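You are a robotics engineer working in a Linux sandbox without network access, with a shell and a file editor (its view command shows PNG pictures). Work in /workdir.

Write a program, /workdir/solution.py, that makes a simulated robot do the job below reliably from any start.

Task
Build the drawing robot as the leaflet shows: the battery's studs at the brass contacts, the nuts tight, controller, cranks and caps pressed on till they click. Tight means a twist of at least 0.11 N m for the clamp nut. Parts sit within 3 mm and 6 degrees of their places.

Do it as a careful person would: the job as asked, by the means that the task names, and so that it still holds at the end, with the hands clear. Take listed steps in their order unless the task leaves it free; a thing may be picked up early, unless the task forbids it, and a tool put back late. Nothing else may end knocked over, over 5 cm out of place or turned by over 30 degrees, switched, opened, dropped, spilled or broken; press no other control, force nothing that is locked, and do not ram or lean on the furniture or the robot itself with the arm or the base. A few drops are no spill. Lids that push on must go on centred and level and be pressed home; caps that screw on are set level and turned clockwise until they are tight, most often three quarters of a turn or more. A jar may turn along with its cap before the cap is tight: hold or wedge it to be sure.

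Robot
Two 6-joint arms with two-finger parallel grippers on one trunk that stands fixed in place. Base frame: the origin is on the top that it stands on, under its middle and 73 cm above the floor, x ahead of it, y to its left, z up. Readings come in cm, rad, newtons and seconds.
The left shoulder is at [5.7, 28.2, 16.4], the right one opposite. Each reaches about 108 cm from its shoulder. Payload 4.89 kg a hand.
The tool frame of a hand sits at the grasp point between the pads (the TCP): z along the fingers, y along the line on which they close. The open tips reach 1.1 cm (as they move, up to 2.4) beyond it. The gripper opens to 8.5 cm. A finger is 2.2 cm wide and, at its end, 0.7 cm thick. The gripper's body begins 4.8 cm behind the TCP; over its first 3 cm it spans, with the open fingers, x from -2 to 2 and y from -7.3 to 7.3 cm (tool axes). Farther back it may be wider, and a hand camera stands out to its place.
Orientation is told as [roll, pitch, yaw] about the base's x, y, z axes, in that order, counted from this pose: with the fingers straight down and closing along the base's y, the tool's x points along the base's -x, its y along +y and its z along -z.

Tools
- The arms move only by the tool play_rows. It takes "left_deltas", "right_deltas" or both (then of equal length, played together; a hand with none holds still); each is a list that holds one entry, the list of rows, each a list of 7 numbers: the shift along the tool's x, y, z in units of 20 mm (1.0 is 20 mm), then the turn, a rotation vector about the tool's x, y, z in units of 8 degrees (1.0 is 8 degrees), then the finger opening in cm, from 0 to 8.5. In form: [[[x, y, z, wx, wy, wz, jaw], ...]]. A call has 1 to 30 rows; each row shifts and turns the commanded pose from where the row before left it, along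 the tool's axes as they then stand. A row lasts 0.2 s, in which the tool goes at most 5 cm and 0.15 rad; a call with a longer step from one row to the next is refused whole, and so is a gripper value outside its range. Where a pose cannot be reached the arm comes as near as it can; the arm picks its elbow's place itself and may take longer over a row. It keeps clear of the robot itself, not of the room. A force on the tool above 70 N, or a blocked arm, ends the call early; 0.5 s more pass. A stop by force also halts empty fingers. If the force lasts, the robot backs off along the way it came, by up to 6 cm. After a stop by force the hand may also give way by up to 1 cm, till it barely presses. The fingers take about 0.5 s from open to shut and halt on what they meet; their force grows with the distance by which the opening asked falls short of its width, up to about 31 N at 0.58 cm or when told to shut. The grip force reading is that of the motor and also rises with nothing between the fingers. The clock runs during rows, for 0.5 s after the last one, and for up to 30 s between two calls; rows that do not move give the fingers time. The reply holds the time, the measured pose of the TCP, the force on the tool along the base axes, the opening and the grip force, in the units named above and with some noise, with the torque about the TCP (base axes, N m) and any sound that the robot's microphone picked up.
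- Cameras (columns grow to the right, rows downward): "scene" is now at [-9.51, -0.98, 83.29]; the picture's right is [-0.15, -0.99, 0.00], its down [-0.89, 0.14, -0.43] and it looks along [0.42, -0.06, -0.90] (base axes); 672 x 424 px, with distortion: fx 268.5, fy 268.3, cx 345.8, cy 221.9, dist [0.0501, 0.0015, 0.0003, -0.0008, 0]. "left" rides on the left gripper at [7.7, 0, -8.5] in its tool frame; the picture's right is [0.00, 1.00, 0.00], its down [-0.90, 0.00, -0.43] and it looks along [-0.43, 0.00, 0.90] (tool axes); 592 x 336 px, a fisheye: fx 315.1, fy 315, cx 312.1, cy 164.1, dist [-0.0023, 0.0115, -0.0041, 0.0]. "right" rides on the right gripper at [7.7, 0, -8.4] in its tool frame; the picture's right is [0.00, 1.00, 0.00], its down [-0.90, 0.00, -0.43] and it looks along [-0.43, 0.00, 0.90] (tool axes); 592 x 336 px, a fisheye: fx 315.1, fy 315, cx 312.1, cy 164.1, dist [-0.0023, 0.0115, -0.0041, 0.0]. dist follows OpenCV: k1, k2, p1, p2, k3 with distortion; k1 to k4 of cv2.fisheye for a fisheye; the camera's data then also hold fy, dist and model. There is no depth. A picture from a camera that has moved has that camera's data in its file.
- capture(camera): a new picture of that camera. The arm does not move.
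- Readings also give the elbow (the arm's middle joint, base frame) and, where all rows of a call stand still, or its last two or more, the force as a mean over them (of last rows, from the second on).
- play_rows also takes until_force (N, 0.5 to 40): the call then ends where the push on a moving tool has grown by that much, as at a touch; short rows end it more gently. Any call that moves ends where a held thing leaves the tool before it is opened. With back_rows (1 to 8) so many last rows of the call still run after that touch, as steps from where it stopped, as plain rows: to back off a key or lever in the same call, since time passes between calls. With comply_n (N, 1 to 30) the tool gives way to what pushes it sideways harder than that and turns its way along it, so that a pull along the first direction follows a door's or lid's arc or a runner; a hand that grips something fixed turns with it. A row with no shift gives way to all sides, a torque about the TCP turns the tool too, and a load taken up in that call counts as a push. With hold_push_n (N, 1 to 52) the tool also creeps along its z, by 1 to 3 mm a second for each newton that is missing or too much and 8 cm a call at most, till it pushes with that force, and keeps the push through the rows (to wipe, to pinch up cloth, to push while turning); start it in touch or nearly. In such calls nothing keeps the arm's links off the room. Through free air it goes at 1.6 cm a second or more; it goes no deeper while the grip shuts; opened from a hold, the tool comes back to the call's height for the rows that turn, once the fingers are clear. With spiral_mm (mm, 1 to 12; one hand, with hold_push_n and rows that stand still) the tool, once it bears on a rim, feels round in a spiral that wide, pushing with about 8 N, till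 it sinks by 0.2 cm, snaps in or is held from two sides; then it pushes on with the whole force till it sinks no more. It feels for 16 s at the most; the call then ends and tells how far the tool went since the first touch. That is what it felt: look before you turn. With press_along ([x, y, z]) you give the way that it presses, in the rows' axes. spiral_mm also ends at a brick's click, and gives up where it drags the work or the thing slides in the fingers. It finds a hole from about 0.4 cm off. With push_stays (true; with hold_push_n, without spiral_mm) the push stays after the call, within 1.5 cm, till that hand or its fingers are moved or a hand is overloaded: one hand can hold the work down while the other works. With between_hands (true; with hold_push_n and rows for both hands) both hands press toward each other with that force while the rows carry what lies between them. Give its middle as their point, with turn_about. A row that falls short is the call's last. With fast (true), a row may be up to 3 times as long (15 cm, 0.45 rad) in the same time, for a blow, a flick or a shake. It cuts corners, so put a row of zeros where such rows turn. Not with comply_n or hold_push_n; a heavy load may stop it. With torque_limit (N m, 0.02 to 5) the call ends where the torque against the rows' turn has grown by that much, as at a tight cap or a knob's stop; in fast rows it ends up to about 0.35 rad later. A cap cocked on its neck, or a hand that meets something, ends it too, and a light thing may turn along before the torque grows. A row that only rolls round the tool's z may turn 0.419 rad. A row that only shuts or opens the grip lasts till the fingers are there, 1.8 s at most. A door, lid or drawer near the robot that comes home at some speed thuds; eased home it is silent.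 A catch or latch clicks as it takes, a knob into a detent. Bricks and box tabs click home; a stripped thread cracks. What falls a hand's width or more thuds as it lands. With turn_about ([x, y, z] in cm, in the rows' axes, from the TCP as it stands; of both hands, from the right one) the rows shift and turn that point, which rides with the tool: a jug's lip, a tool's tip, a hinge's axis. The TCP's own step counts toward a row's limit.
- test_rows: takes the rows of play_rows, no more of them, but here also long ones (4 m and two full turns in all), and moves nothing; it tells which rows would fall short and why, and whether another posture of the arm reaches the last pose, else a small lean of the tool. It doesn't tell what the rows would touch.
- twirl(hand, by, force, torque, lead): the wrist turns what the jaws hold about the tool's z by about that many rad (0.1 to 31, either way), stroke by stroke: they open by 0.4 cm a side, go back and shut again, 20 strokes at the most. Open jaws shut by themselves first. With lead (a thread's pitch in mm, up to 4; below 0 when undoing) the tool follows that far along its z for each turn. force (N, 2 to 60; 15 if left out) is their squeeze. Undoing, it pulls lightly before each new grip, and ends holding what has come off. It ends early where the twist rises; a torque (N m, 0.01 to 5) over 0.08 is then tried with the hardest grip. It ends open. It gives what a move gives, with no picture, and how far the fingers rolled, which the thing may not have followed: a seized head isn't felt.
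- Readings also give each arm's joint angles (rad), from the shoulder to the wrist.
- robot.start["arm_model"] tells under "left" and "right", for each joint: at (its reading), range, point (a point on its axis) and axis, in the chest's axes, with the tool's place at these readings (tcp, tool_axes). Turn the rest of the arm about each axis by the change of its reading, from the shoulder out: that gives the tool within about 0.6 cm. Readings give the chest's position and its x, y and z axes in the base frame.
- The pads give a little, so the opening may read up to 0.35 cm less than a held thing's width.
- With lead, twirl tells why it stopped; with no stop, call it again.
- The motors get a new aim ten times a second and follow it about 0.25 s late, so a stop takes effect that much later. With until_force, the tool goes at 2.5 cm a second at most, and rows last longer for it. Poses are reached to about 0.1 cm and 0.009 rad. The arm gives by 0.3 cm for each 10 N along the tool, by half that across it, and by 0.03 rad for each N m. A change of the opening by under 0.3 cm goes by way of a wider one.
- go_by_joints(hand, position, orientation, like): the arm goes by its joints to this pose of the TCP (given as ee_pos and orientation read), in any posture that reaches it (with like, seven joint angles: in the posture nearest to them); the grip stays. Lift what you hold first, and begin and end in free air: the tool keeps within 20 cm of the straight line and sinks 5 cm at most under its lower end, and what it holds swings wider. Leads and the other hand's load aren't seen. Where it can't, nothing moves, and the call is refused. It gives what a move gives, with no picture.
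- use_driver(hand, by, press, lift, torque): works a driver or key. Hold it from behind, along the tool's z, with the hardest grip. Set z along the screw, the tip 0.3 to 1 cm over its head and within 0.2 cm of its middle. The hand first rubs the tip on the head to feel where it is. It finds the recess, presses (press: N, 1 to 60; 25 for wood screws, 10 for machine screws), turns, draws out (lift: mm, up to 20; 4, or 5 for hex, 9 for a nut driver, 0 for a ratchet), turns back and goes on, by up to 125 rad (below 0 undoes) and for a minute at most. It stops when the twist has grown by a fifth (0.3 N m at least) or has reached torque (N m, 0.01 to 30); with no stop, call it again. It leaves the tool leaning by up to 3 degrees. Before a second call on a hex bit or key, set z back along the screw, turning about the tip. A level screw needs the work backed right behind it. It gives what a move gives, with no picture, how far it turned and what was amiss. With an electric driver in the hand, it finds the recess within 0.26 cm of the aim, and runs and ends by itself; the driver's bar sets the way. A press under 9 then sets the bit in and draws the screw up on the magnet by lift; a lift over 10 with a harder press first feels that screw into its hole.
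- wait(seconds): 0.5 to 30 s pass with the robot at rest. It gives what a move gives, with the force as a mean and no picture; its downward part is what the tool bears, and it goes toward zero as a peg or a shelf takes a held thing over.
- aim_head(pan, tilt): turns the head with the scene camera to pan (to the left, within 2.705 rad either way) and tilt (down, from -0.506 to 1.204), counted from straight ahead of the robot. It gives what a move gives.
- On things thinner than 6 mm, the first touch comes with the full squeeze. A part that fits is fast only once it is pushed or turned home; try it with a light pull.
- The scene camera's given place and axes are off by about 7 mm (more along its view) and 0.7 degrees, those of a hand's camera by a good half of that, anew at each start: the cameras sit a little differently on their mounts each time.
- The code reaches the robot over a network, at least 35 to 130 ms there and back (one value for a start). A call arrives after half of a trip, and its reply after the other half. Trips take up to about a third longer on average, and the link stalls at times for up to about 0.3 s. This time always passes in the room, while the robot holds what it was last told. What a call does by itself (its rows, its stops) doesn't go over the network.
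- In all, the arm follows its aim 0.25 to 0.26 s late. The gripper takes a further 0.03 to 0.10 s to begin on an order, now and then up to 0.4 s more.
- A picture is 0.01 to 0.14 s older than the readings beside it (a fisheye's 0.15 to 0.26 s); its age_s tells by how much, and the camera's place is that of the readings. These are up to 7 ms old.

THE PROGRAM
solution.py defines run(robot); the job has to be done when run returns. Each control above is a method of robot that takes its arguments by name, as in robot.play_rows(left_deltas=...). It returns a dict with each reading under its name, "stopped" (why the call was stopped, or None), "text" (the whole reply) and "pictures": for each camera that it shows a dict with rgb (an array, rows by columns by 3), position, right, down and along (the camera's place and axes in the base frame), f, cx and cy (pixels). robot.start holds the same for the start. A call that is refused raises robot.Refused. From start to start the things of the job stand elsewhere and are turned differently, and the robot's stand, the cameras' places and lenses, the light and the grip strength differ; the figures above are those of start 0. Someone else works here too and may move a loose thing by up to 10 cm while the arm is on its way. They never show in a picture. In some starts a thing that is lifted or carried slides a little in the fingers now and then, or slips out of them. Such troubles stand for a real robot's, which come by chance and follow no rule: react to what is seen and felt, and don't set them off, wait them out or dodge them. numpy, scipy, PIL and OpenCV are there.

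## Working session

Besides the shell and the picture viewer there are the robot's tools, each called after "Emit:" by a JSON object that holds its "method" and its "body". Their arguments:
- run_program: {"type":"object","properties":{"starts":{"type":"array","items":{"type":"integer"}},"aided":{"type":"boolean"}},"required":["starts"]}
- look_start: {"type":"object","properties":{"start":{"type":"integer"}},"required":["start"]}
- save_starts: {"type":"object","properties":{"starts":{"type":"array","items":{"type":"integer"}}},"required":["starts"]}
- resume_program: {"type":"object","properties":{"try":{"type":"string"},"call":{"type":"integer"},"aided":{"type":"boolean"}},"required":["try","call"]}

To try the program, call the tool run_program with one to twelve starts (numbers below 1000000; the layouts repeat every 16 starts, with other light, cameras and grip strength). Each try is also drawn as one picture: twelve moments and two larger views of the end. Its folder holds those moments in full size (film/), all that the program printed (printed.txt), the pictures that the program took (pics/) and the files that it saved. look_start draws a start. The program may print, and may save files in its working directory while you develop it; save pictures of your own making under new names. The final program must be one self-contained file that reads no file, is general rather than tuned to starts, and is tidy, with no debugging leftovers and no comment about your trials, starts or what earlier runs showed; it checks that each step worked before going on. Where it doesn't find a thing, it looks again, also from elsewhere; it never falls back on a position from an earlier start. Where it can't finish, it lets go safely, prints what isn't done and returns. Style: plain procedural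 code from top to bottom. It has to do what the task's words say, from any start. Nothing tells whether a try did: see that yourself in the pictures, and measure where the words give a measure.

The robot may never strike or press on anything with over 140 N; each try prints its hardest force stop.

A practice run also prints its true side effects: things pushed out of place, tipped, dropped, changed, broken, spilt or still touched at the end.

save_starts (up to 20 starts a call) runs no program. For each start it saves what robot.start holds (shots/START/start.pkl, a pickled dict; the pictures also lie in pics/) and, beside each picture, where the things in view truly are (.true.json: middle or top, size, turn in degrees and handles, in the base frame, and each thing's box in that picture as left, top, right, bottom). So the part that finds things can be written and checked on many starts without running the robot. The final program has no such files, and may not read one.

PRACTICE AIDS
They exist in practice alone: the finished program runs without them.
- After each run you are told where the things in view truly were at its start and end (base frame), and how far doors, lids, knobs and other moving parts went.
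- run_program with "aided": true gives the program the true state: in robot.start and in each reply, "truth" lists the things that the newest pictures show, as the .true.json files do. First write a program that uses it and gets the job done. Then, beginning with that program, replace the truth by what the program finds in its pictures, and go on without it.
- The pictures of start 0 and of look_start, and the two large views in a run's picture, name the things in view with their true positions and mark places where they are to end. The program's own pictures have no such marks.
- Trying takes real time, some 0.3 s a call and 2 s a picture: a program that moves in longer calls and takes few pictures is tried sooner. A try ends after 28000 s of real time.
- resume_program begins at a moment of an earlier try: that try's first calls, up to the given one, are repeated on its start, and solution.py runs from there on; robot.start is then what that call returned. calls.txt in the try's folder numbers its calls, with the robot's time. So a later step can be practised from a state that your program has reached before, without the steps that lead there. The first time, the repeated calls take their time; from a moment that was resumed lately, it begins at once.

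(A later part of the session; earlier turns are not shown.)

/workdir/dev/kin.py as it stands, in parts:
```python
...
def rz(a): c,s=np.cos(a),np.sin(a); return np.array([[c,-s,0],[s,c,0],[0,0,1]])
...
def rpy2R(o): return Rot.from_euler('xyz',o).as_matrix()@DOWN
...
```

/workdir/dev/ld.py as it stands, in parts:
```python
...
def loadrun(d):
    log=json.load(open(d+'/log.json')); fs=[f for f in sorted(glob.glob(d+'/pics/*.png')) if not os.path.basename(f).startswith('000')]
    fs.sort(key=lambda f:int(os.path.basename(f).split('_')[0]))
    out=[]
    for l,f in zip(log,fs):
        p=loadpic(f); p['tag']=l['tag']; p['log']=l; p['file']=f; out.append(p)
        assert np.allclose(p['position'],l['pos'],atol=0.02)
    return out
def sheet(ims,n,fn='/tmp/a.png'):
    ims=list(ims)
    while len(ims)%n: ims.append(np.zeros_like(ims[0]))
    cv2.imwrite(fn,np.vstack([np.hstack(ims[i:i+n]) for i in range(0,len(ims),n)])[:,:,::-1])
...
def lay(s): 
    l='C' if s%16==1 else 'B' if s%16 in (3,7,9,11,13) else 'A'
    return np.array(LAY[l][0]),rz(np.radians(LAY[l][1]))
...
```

View /tmp/a.png

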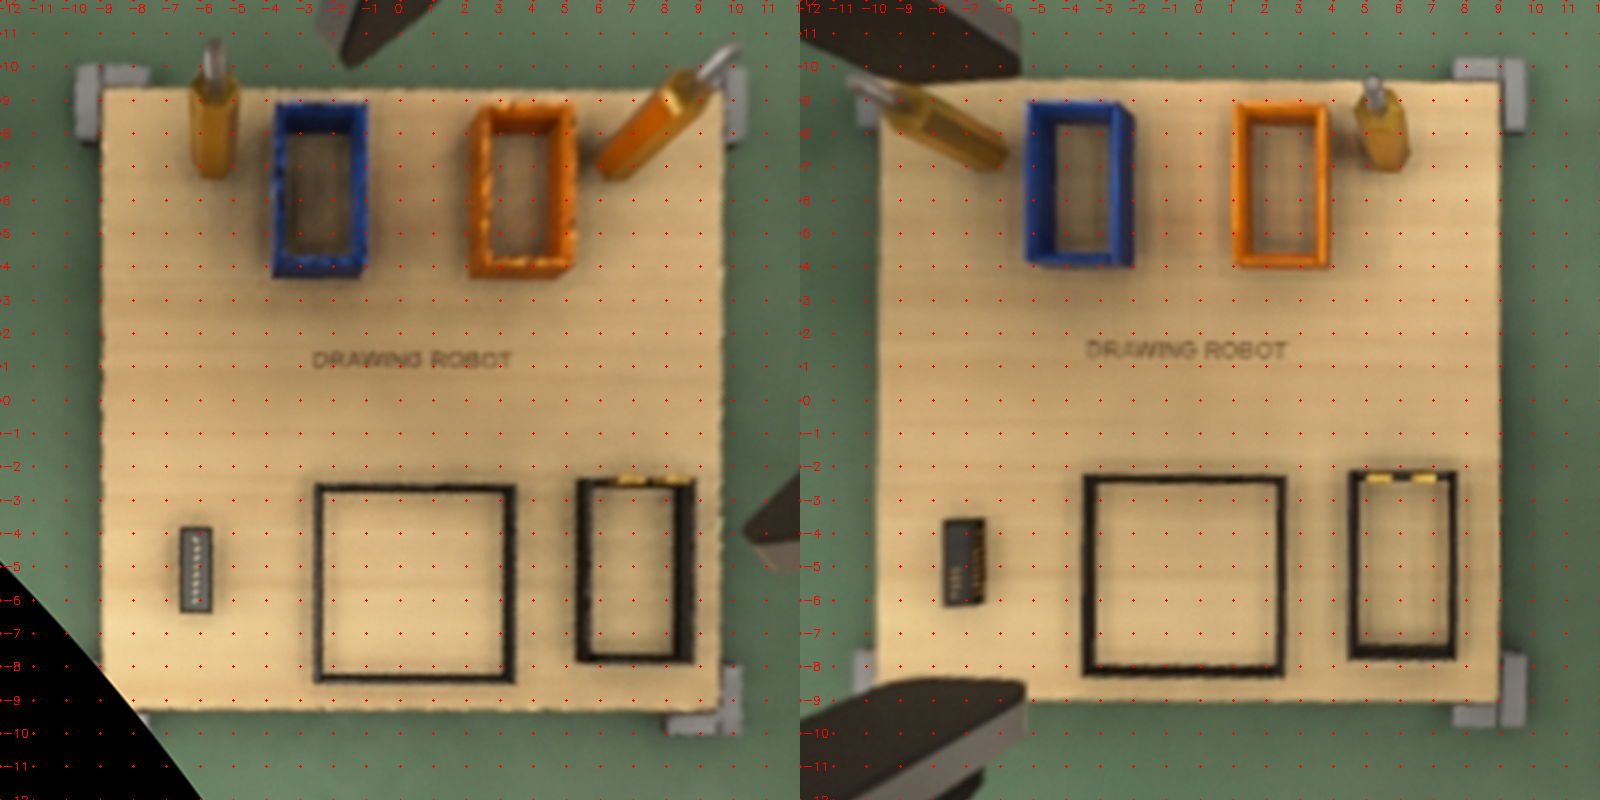

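```bash
cd /workdir/dev; cat > vis.py <<'EOF'
import cv2
NONE,MAT,WOOD,BLACK,BLUE,ORANGE,RED,YELLOW,PURPLE,GREEN,WHITE,METAL,FINGER=range(13)
HUES={MAT:(140,38,0.10,0.52),WOOD:(35,16,0.16,0.58),BLUE:(220,22,0.42,2),ORANGE:(29,15,0.62,2),RED:(1,14,0.48,2),YELLOW:(57,12,0.42,2),PURPLE:(272,24,0.33,2),GREEN:(130,24,0.56,2)}
def box(c,x,y,z0,z1,a,b,ha=0,hb=0): return [c,0,x,y,z0,z1,a,b,ha,hb]
def rod(c,x,y,z0,z1,r,h=0): return [c,1,x,y,z0,z1,r,r,h,h]
def T(R=np.eye(3),p=(0,0,0)):
    M=np.eye(4); M[:3,:3]=R; M[:3,3]=p; return M
def move6(v): return T(Rot.from_rotvec(v[3:]).as_matrix(),v[:3])
def apply(M,X): return X@M[:3,:3].T+M[:3,3]
inv=np.linalg.inv
def ramp(x): return np.clip(0.5+x,0,1)
def colour_maps(rgb):
    f=cv2.GaussianBlur(rgb.astype(np.float32)/255,(0,0),0.7)
    h,s,v=cv2.split(cv2.cvtColor(f,cv2.COLOR_RGB2HSV))
    m=np.zeros((13,)+h.shape,np.float32)
    lit=ramp((v-0.09)/0.06)
    for c,(h0,dh,s0,s1) in HUES.items():
        m[c]=ramp((dh-np.abs((h-h0+180)%360-180))/8)*ramp((s-s0)/0.1)*ramp((s1-s)/0.1)*lit
    m[BLACK]=m[FINGER]=ramp((0.24-v)/0.1)*np.maximum(1-lit,ramp((0.45-s)/0.2))*(1-0.7*m[MAT])
    m[WHITE]=ramp((0.14-s)/0.06)*ramp((v-0.35)/0.1)
    return f,(m*255).astype(np.uint8)
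def make_view(p):
    R=np.array([p['right'],p['down'],p['along']],float).T; u,_,vt=np.linalg.svd(R)
    f,m=colour_maps(p['rgb'])
    return dict(pose=T(u@vt,p['position']),K=np.array([[p['f'],0,p['cx']],[0,p['fy'],p['cy']],[0,0,1]]),dist=np.array(p['dist'],float),fisheye=p['model']=='fisheye',img=f,maps=m)
def pixels(view,c):
    d=view['dist']; r=np.maximum(np.hypot(c[...,0],c[...,1]),1e-9)
    if view['fisheye']:
        t=np.arctan2(r,c[...,2]); t2=t*t; s=t*(1+t2*(d[0]+t2*(d[1]+t2*(d[2]+t2*d[3]))))/r
        x,y=c[...,0]*s,c[...,1]*s
    else:
        z=np.maximum(c[...,2],1e-3); x,y=c[...,0]/z,c[...,1]/z; r2=x*x+y*y; k=1+r2*(d[0]+r2*(d[1]+r2*d[4]))
        x,y=x*k+2*d[2]*x*y+d[3]*(r2+2*x*x),y*k+d[2]*(r2+2*y*y)+2*d[3]*x*y
    K=view['K']; return np.stack([K[0,0]*x+K[0,2],K[1,1]*y+K[1,2]],-1)
def sight(view,uv):
    f=cv2.fisheye.undistortPoints if view['fisheye'] else cv2.undistortPoints
    n=f(np.asarray(uv,float).reshape(-1,1,2),view['K'],view['dist']).reshape(-1,2)
    d=np.c_[n,np.ones(len(n))]; return d/np.linalg.norm(d,axis=1)[:,None]
def slab(o,d,lo,hi):
    a,b=(lo-o)/d,(hi-o)/d; return np.minimum(a,b),np.maximum(a,b)
def span(o,d,round_,a,b):
    if round_:
        A=d[0]**2+d[1]**2; B=(o[0]*d[0]+o[1]*d[1])/A; q=B*B-(o[0]**2+o[1]**2-a*a)/A
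        w=np.where(q>0,np.sqrt(np.abs(q)),-1e3); return -B-w,-B+w
    x0,x1=slab(o[0],d[0],-a,a); y0,y1=slab(o[1],d[1],-b,b); return np.maximum(x0,y0),np.minimum(x1,y1)
def cast(things,D):
    """things: (solids, pose in the camera's frame). Returns depth, colour and thing index along each ray."""
    depth=np.full(len(D),1e3); col=np.zeros(len(D),int); who=np.full(len(D),-1)
    for i,(solids,M) in enumerate(things):
        o=-M[:3,:3].T@M[:3,3]; d=(D@M[:3,:3]).T+1e-9
        for c,rd,x,y,z0,z1,a,b,ha,hb in solids:
            oo=o-[x,y,0]; t0,t1=span(oo,d,rd,a,b); u0,u1=slab(o[2],d[2],z0,z1)
            t0,t1=np.maximum(t0,u0),np.minimum(t1,u1)
            if ha>0:
                h0,h1=span(oo,d,rd,ha,hb); t0=np.where((h0<t0)&(t0<h1),h1,t0)
            hit=(t0<t1)&(t0>0)&(t0<depth); depth[hit]=t0[hit]; col[hit]=c; who[hit]=i
    return depth,col,who
def edge_samples(solids,eye,step):
    """Rows: solid, inner?, unit-box coordinates x y z, tangent."""
    out=[]
    for k,(c,rd,x,y,z0,z1,a,b,ha,hb) in enumerate(solids):
        if c==METAL: continue
        for inner,(a,b) in enumerate([(a,b),(ha,hb)][:1+(ha>0)]):
            def add(L,tan): out.append(np.c_[np.full(len(L),k),np.full(len(L),inner),L,np.broadcast_to(tan,L.shape)])
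            def along(length): n=max(1,int(length/step)); return (np.arange(n)+0.5)/n
            if rd:
                t=along(2*np.pi*a)*2*np.pi
                for z in (0,1): add(np.c_[np.cos(t),np.sin(t),0*t+z],np.c_[-np.sin(t),np.cos(t),0*t])
                e=eye[:2]-[x,y]; r=np.hypot(*e)
                corners=[(np.cos(w),np.sin(w)) for w in np.arctan2(e[1],e[0])+np.array([-1,1])*np.arccos(a/r)] if r>a and not inner else []
            else:
                for z in (0,1):
                    for s in (-1,1):
                        t=along(2*a)*2-1; add(np.c_[t,0*t+s,0*t+z],[1,0,0])
                        t=along(2*b)*2-1; add(np.c_[0*t+s,t,0*t+z],[0,1,0])
                corners=[(1,1),(1,-1),(-1,1),(-1,-1)]
            for cx,cy in corners:
                t=along(z1-z0); add(np.c_[0*t+cx,0*t+cy,t],[0,0,1])
    return np.vstack(out)
def sample_points(solids,E):
    s=np.asarray(solids,float)[E[:,0].astype(int)]; half=np.where(E[:,1:2]>0,s[:,8:10],s[:,6:8])
    return np.c_[s[:,2:4]+half*E[:,2:4],s[:,4]+(s[:,5]-s[:,4])*E[:,4]]
def outline(view,solids,M,others,step):
    """Visible colour borders of a thing whose pose in the camera's frame is M."""
    E=edge_samples(solids,inv(M)[:3,3],step); X=sample_points(solids,E); c=apply(M,X)
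    uv=pixels(view,c); t=pixels(view,apply(M,X+0.02*E[:,5:8]))-uv; t/=np.linalg.norm(t,axis=1)[:,None]+1e-12
    n=np.c_[-t[:,1],t[:,0]]; H,W=view['img'].shape[:2]
    ok=(c[:,2]>1)&(uv[:,0]>4)&(uv[:,0]<W-5)&(uv[:,1]>4)&(uv[:,1]<H-5)
    E,X,c,uv,n=E[ok],X[ok],c[ok],uv[ok],n[ok]
    if not len(E): return dict(E=E,X=X,n=n,a=np.zeros(0,int),b=np.zeros(0,int))
    dist=np.linalg.norm(c,axis=1)
    d,col,who=cast([(solids,M)]+others,np.vstack([c/dist[:,None],sight(view,uv-0.9*n),sight(view,uv+0.9*n)]))
    d,col,who=d.reshape(3,-1),col.reshape(3,-1),who.reshape(3,-1)
    ok=(d[0]>dist-0.06)&(col[1]!=col[2])&(col[1:]!=METAL).all(0)&(col[1:]!=FINGER).all(0)&(who[1:]==0).any(0)
    return dict(E=E[ok],X=X[ok],n=n[ok],a=col[1][ok],b=col[2][ok])
def find_borders(view,o,M,reach):
    """For each outline point the nearest fitting colour change along its normal, and a weight."""
    uv=pixels(view,apply(M,o['X'])); n=o['n']
    if not len(uv): return uv,np.zeros(0)
    s=np.arange(-reach-3,reach+3.01,0.5); g=(uv[:,None]+s[None,:,None]*n[:,None]).astype(np.float32)
    prof=cv2.remap(view['img'],g[...,0],g[...,1],cv2.INTER_CUBIC,borderMode=cv2.BORDER_REPLICATE)
    grad=np.linalg.norm(prof[:,2:]-prof[:,:-2],axis=2)[:,4:-4]
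    H,W=view['img'].shape[:2]; ix=np.clip(np.rint(g[...,0]).astype(int),0,W-1); iy=np.clip(np.rint(g[...,1]).astype(int),0,H-1)
    m=(view['maps'][o['a'][:,None],iy,ix].astype(np.float32)-view['maps'][o['b'][:,None],iy,ix])/255
    N=len(s); before=sum(m[:,j:N-10+j] for j in (0,1,2,3))/4; after=sum(m[:,j:N-10+j] for j in (7,8,9,10))/4
    fits=np.clip((before-after)/np.where((o['a']==NONE)|(o['b']==NONE),1,1.5)[:,None],0,1)
    s=s[5:-5]; peak=(grad[:,1:-1]>=grad[:,:-2])&(grad[:,1:-1]>grad[:,2:])
    score=(fits*np.minimum(grad/0.06,1)*grad**0.3*np.exp(-0.5*(s/reach)**2))[:,1:-1]*peak
    j=score.argmax(1)+1; i=np.arange(len(j)); a,b,c=grad[i,j-1],grad[i,j],grad[i,j+1]
    off=s[j]+0.25*np.clip((a-c)/np.minimum(a-2*b+c,-1e-9),-1,1)
    return uv+off[:,None]*n,fits[i,j]*np.minimum(b/0.06,1)*(score.max(1)>0)
def gripper(opening):
    y=opening/2
    return [box(FINGER,0,s*(y+0.55),-2.2,2.3,1.3,0.65) for s in (-1,1)]+[box(FINGER,0,s*(y+1.2),-8,-1.0,1.6,1.5) for s in (-1,1)]+[box(FINGER,0,0,-9,-4.6,2.2,4)]
EOF
cat > models0.py <<'EOF'
GEO=dict(mat=0.9,
 pl=9.5,pz=1.5,tfy=-5.4,tfo=3.05,tfi=2.78,tfz=1.8,hx=6.6,hy=-5.1,hoa=1.62,hob=2.8,hia=1.35,hib=2.5,hz=2.1,kx=-6.7,ky=-5.0,ka=0.45,kb=1.25,kz=2.2,sx=3.0,sy=6.4,soa=1.38,sob=2.4,sia=1.08,sib=2.1,sz=2.6,
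 va=1.0,vb=2.0,vz0=0.4,vz=3.7,vta=0.9,vtb=2.65,vtz0=2.75,vtz1=3.0,vy=-1.0,vr=0.85,vrz=4.0,
 ba=7.1,bb=0.9,bz=1.0, ta=2.7,tz=1.2, ga=1.3,gb=2.25,gz=1.7, ca=1.3,cb=2.25,cz0=1.15,cz=1.3, nr=1.12,nz=1.3, pr=0.9,phr=0.3,pzz=1.0, er=0.8,ez=1.2,
 ch=0.8,chz=1.0,cl=5.7,cw=0.62,caz=0.8,cr=0.8,caz0=0.0,
 ll=11.55,lw=0.6,lz0=0.1,lz1=0.9,lr=0.9,lh=0.3,lR=1.35,lH=0.85,lz=1.0,
 rf=1.7,rfz=0.3,rb=1.2,rbz=3.8,rt=0.75,rtz=5.9,rh=0.55, qr=0.5,qz=8.6,qs=1.3,qsz=3.0)
def build(g):
    M={}
    M['base']=[box(WOOD,0,0,g['mat'],g['pz'],g['pl'],g['pl']),box(BLACK,0,g['tfy'],g['pz'],g['tfz'],g['tfo'],g['tfo'],g['tfi'],g['tfi']),box(BLACK,g['hx'],g['hy'],g['pz'],g['hz'],g['hoa'],g['hob'],g['hia'],g['hib']),
       box(BLACK,g['kx'],g['ky'],g['pz'],g['kz'],g['ka'],g['kb'])]+[box(c,s*g['sx'],g['sy'],g['pz'],g['sz'],g['soa'],g['sob'],g['sia'],g['sib']) for s,c in ((-1,BLUE),(1,ORANGE))]+[rod(METAL,s*6.15,7.45,g['pz'],5.3,0.75) for s in (-1,1)]+[rod(METAL,s*6.15,7.45,5.3,7.1,0.3) for s in (-1,1)]+[box(METAL,g['hx'],g['hy']+2.6,g['pz'],2.8,1.1,0.15)]+[box(METAL,a*9,b*9,0.9,1.45,1.4,1.4) for a in (-1,1) for b in (-1,1)]
    for n,c,pin in (('b',BLUE,2.9),('o',ORANGE,3.9)):
        M[n+'servo']=[box(BLACK,0,0,0,g['vz0'],g['va'],g['vb']),box(c,0,0,g['vz0'],g['vz'],g['va'],g['vb']),box(c,0,0,g['vtz0'],g['vtz1'],g['vta'],g['vtb']),rod(c,0,g['vy'],g['vz'],g['vrz'],g['vr']),rod(METAL,0,g['vy'],g['vrz'],4.85,0.5),box(METAL,0,0,0.7,2.2,g['va']+0.01,1.4)]
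        M[n+'crank']=[box(c,0,0,0,g['chz'],g['ch'],g['ch']),box(c,g['cl']/2,0,g['caz0'],g['caz'],g['cl']/2,g['cw']),rod(c,g['cl'],0,g['caz0'],g['caz'],g['cr']),rod(METAL,g['cl'],0,g['caz'],pin,0.27)]
        M[n+'link']=[rod(c,0,0,0,g['lz'],g['lr'],g['lh']),rod(c,g['ll'],0,0,g['lz'],g['lR'],g['lH']),box(c,(g['ll']-0.5)/2,0,g['lz0'],g['lz1'],(g['ll']-1.7)/2,g['lw'])]
        M[n+'cap']=[rod(c,0,0,0,g['ez'],g['er'])]
        M[n+'nut']=[rod(RED,0,0,0,g['nz'],g['nr'])]
    M['bar']=[box(BLACK,0,0,0,g['bz'],g['ba'],g['bb'])]
    M['tile']=[box(WHITE,0,0,0,g['tz'],g['ta'],g['ta'])]
    M['battery']=[box(GREEN,0,0,0,g['gz'],g['ga'],g['gb']),box(METAL,0,2.4,0.4,1.3,1.1,0.25)]
    M['ctrl']=[box(BLACK,0,0,0,g['cz0'],g['ca'],g['cb']),box(PURPLE,0,0,g['cz0'],g['cz'],g['ca'],g['cb']),box(METAL,0,-1.8,1.3,1.7,0.55,0.55),box(METAL,0,0.4,1.3,1.5,0.65,0.65)]
    M['spacer']=[rod(YELLOW,0,0,0,g['pzz'],g['pr'],g['phr'])]
    M['carriage']=[rod(WHITE,0,0,0,g['rfz'],g['rf'],g['rh']),rod(WHITE,0,0,g['rfz'],g['rbz'],g['rb'],g['rh']),rod(WHITE,0,0,g['rbz'],g['rtz'],g['rt'],g['rh'])]
    M['pen']=[rod(PURPLE,0,0,1,g['qz'],g['qr']),rod(METAL,0,0,g['qz'],9.4,0.5),rod(METAL,0,0,0,g['qsz'],g['qs'],0.55)]
    M['mat']=[box(MAT,0,0,0,g['mat'],38,15)]
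    return M
START={'bservo':(-16.55,9,0),'blink':(-34.5,11,-90),'oservo':(16.55,9,0),'olink':(34.5,11,-90),'bar':(-28,-14.05,0),'spacer':(27.5,-2,0),'tile':(17.5,-10,0),'carriage':(26.5,-9,0),'pen':(33.5,-9,0),'battery':(-29.2,-6.5,90),'ctrl':(-17,-9,0),'bnut':(-26.5,10.5,0),'onut':(26.5,10.5,0),'bcrank':(-15.9,1.65,-153),'ocrank':(15.9,1.65,-27),'bcap':(-28,4,0),'ocap':(28,4,0),'base':(0,0,0)}
START['battery']=(-28.8,-6.5,90)
EOF
cat > ba.py <<'EOF'
from ld import *
from kin import *
exec(open('vis.py').read()); exec(open('models0.py').read())
import sys,pickle,time
np.set_printoptions(precision=3,suppress=True,linewidth=200)
CAMP=np.array([7.7,0,-8.5]); CAMR=np.array([[0,1,0],[-0.9033,0,-0.429],[-0.429,0,0.9033]]).T
RUNS=[('../runs/007_start1',1),('../runs/007_start0',0),('../runs/007_start3',3)]
V=[]
for ri,(d,s) in enumerate(RUNS):
    for p in loadrun(d):
        h=p['log']['cam']
        if h=='scene': continue
        v=make_view(p); r=p['log']['reading']; v.update(run=ri,tag=p['tag'],tool=T(rpy2R(r[h+'_orientation']),r[h+'_ee_pos']),rgb=p['rgb'])
        V.append(v)
names=list(START); gk=[k for k in GEO if k!='mat']
x=dict(GEO)
for n in names:
    x[n+'.x'],x[n+'.y'],x[n+'.t']=START[n][0],START[n][1],np.radians(START[n][2])
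for ri,(d,s) in enumerate(RUNS):
    for j in range(9): x[f'run{ri}.{j}']=0.
if os.path.exists('ba.pkl'): x.update(pickle.load(open('ba.pkl','rb')))
x0=dict(GEO); 
def kit(x,ri):
    O,K=lay(RUNS[ri][1]); return T(K,O)@T(rz(x[f'run{ri}.8']),(x[f'run{ri}.6'],x[f'run{ri}.7'],0))
def mount(x,ri): return move6(np.array([x[f'run{ri}.{j}'] for j in range(6)]))
def ppose(x,n): return T() if n=='base' else T(rz(x[n+'.t']),(x[n+'.x'],x[n+'.y'],0.9))
def k2c(x,v): return inv(v['pose']@mount(x,v['run']))@kit(x,v['run'])
def observe(x,reach,which,rng=24):
    M=build(x); obs=[]
    for vi,v in enumerate(V):
        C=k2c(x,v); things={n:(M[n],C@ppose(x,n)) for n in names}
        near=[n for n in names if np.linalg.norm(things[n][1][:3,3])<rng+10 and things[n][1][2,3]>0]
        for n in near:
            if n not in which or np.linalg.norm(things[n][1][:3,3])>rng+(6 if n=='base' else 0): continue
            oth=[things[m] for m in near if m!=n]+[(M['mat'],C),(gripper(8.5),inv(v['pose'])@v['tool'])]
            o=outline(v,M[n],things[n][1],oth,0.25 if n=='base' else 0.12)
            if len(o['X'])<10: continue
            o['uv'],o['w']=find_borders(v,o,things[n][1],reach); o['v']=vi; o['name']=n; obs.append(o)
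    return obs
def resid(x,obs):
    M=build(x); Cs={}; P={n:ppose(x,n) for n in names}; out=[]
    for o in obs:
        if o['v'] not in Cs: Cs[o['v']]=k2c(x,V[o['v']])
        out.append(((pixels(V[o['v']],apply(Cs[o['v']]@P[o['name']],sample_points(M[o['name']],o['E'])))-o['uv'])*o['n']).sum(1))
    return np.concatenate(out)
def solve(x,obs,keys,sig,its=3):
    w=np.concatenate([o['w'] for o in obs]); r=resid(x,obs)
    J=np.zeros((len(r),len(keys)),np.float32)
    for i,k in enumerate(keys):
        y=dict(x); y[k]+=1e-3; J[:,i]=(resid(y,obs)-r)/1e-3
    d=np.zeros(len(keys))
    for it in range(8):
        e=r+J@d; W=w/(1+(e/sig)**2)**2
        H=J.T@(J*W[:,None].astype(np.float32)); d=-np.linalg.solve(H+np.eye(len(keys))*20,J.T@(W*r))
    for k,dd in zip(keys,d): x[k]+=dd
    e=r+J@d; print('n',len(e),'meanw %.2f'%w.mean(),'med |e| %.3f'%np.median(np.abs(e[w>0.3])),'step %.3f'%np.abs(d).max())
    return dict(zip(keys,np.sqrt(np.diag(np.linalg.inv(H+np.eye(len(keys))*1e-3)))))
def draw(v,obs,z=3,c=None,half=70):
    im=cv2.resize(v['rgb'],None,fx=z,fy=z,interpolation=cv2.INTER_CUBIC); M=build(x)
    for o in obs:
        if V[o['v']] is not v: continue
        uv=pixels(v,apply(k2c(x,v)@ppose(x,o['name']),sample_points(M[o['name']],o['E'])))
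        for a,b,w in zip(uv,o['uv'],o['w']):
            cv2.circle(im,tuple(int(q) for q in (a+0.5)*z),1,(255,0,255) if w>0.3 and np.linalg.norm(a-b)<1 else (0,255,255),-1)
    return im
if __name__=='__main__':
    rk=[f'run{ri}.{j}' for ri in range(3) for j in range(9)]; pk=[n+s for n in names if n!='base' for s in ('.x','.y','.t')]
    for reach,sig,keys in eval(sys.argv[1]):
        t=time.time();obs=observe(x,reach,names); sd=solve(x,obs,keys,sig); print(time.time()-t)
    pickle.dump(x,open('ba.pkl','wb'))
    for ri in range(3): print(np.array([x[f'run{ri}.{j}'] for j in range(9)]))
    print({k:(round(float(x[k]),3),round(float(sd.get(k,0)),3)) for k in gk})
    print({n:(round(float(x[n+'.x']),2),round(float(x[n+'.y']),2),round(float(np.degrees(x[n+'.t'])),1)) for n in names})
    sheet([draw(V[i],obs,2) for i in (2,25,47,80)],2)
EOF
rm -f ba.pkl; python3 ba.py "[(14,6,rk),(8,3,rk),(6,2,rk+pk)]"
```

```text
n 68846 meanw 0.66 med |e| 1.165 step 0.397
3.4256436824798584
n 68933 meanw 0.67 med |e| 1.030 step 0.091
3.33879017829895
n 69093 meanw 0.66 med |e| 0.895 step 0.310
5.784799575805664
[ 0.391 -0.474 -0.291 -0.001 -0.004 -0.006 -0.028 -0.128  0.001]
[ 0.035  0.204 -0.34  -0.001 -0.005 -0.006 -0.112 -0.17   0.003]
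[-0.09   0.068 -0.094 -0.002  0.002 -0.004 -0.02  -0.116 -0.005]
{'pl': (9.5, 0.0), 'pz': (1.5, 0.0), 'tfy': (-5.4, 0.0), 'tfo': (3.05, 0.0), 'tfi': (2.78, 0.0), 'tfz': (1.8, 0.0), 'hx': (6.6, 0.0), 'hy': (-5.1, 0.0), 'hoa': (1.62, 0.0), 'hob': (2.8, 0.0), 'hia': (1.35, 0.0), 'hib': (2.5, 0.0), 'hz': (2.1, 0.0), 'kx': (-6.7, 0.0), 'ky': (-5.0, 0.0), 'ka': (0.45, 0.0), 'kb': (1.25, 0.0), 'kz': (2.2, 0.0), 'sx': (3.0, 0.0), 'sy': (6.4, 0.0), 'soa': (1.38, 0.0), 'sob': (2.4, 0.0), 'sia': (1.08, 0.0), 'sib': (2.1, 0.0), 'sz': (2.6, 0.0), 'va': (1.0, 0.0), 'vb': (2.0, 0.0), 'vz0': (0.4, 0.0), 'vz': (3.7, 0.0), 'vta': (0.9, 0.0), 'vtb': (2.65, 0.0), 'vtz0': (2.75, 0.0), 'vtz1': (3.0, 0.0), 'vy': (-1.0, 0.0), 'vr': (0.85, 0.0), 'vrz': (4.0, 0.0), 'ba': (7.1, 0.0), 'bb': (0.9, 0.0), 'bz': (1.0, 0.0), 'ta': (2.7, 0.0), 'tz': (1.2, 0.0), 'ga': (1.3, 0.0), 'gb': (2.25, 0.0), 'gz': (1.7, 0.0), 'ca': (1.3, 0.0), 'cb': (2.25, 0.0), 'cz0': (1.15, 0.0), 'cz': (1.3, 0.0), 'nr': (1.12, 0.0), 'nz': (1.3, 0.0), 'pr': (0.9, 0.0), 'phr': (0.3, 0.0), 'pzz': (1.0, 0.0), 'er': (0.8, 0.0), 'ez': (1.2, 0.0), 'ch': (0.8, 0.0), 'chz': (1.0, 0.0), 'cl': (5.7, 0.0), 'cw': (0.62, 0.0), 'caz': (0.8, 0.0), 'cr': (0.8, 0.0), 'caz0': (0.0, 0.0), 'll': (11.55, 0.0), 'lw': (0.6, 0.0), 'lz0': (0.1, 0.0), 'lz1': (0.9, 0.0), 'lr': (0.9, 0.0), 'lh': (0.3, 0.0), 'lR': (1.35, 0.0), 'lH': (0.85, 0.0), 'lz': (1.0, 0.0), 'rf': (1.7, 0.0), 'rfz': (0.3, 0.0), 'rb': (1.2, 0.0), 'rbz': (3.8, 0.0), 'rt': (0.75, 0.0), 'rtz': (5.9, 0.0), 'rh': (0.55, 0.0), 'qr': (0.5, 0.0), 'qz': (8.6, 0.0), 'qs': (1.3, 0.0), 'qsz': (3.0, 0.0)}
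{'bservo': (-16.52, 9.08, 0.2), 'blink': (-34.56, 11.0, -89.8), 'oservo': (16.51, 9.12, -0.2), 'olink': (34.58, 11.08, -90.2), 'bar': (-27.94, -14.03, 0.2), 'spacer': (27.53, -1.94, 3.8), 'tile': (17.49, -9.93, -0.2), 'carriage': (26.53, -8.93, -17.7), 'pen': (33.54, -8.95, 1.1), 'battery': (-28.87, -6.52, 90.9), 'ctrl': (-16.93, -8.91, 0.5), 'bnut': (-26.55, 10.52, -1.3), 'onut': (26.59, 10.59, -0.4), 'bcrank': (-15.9, 1.61, -154.7), 'ocrank': (15.92, 1.63, -25.1), 'bcap': (-28.02, 4.0, 6.1), 'ocap': (28.06, 4.07, 5.6), 'base': (0.0, 0.0, 0.0)}
```

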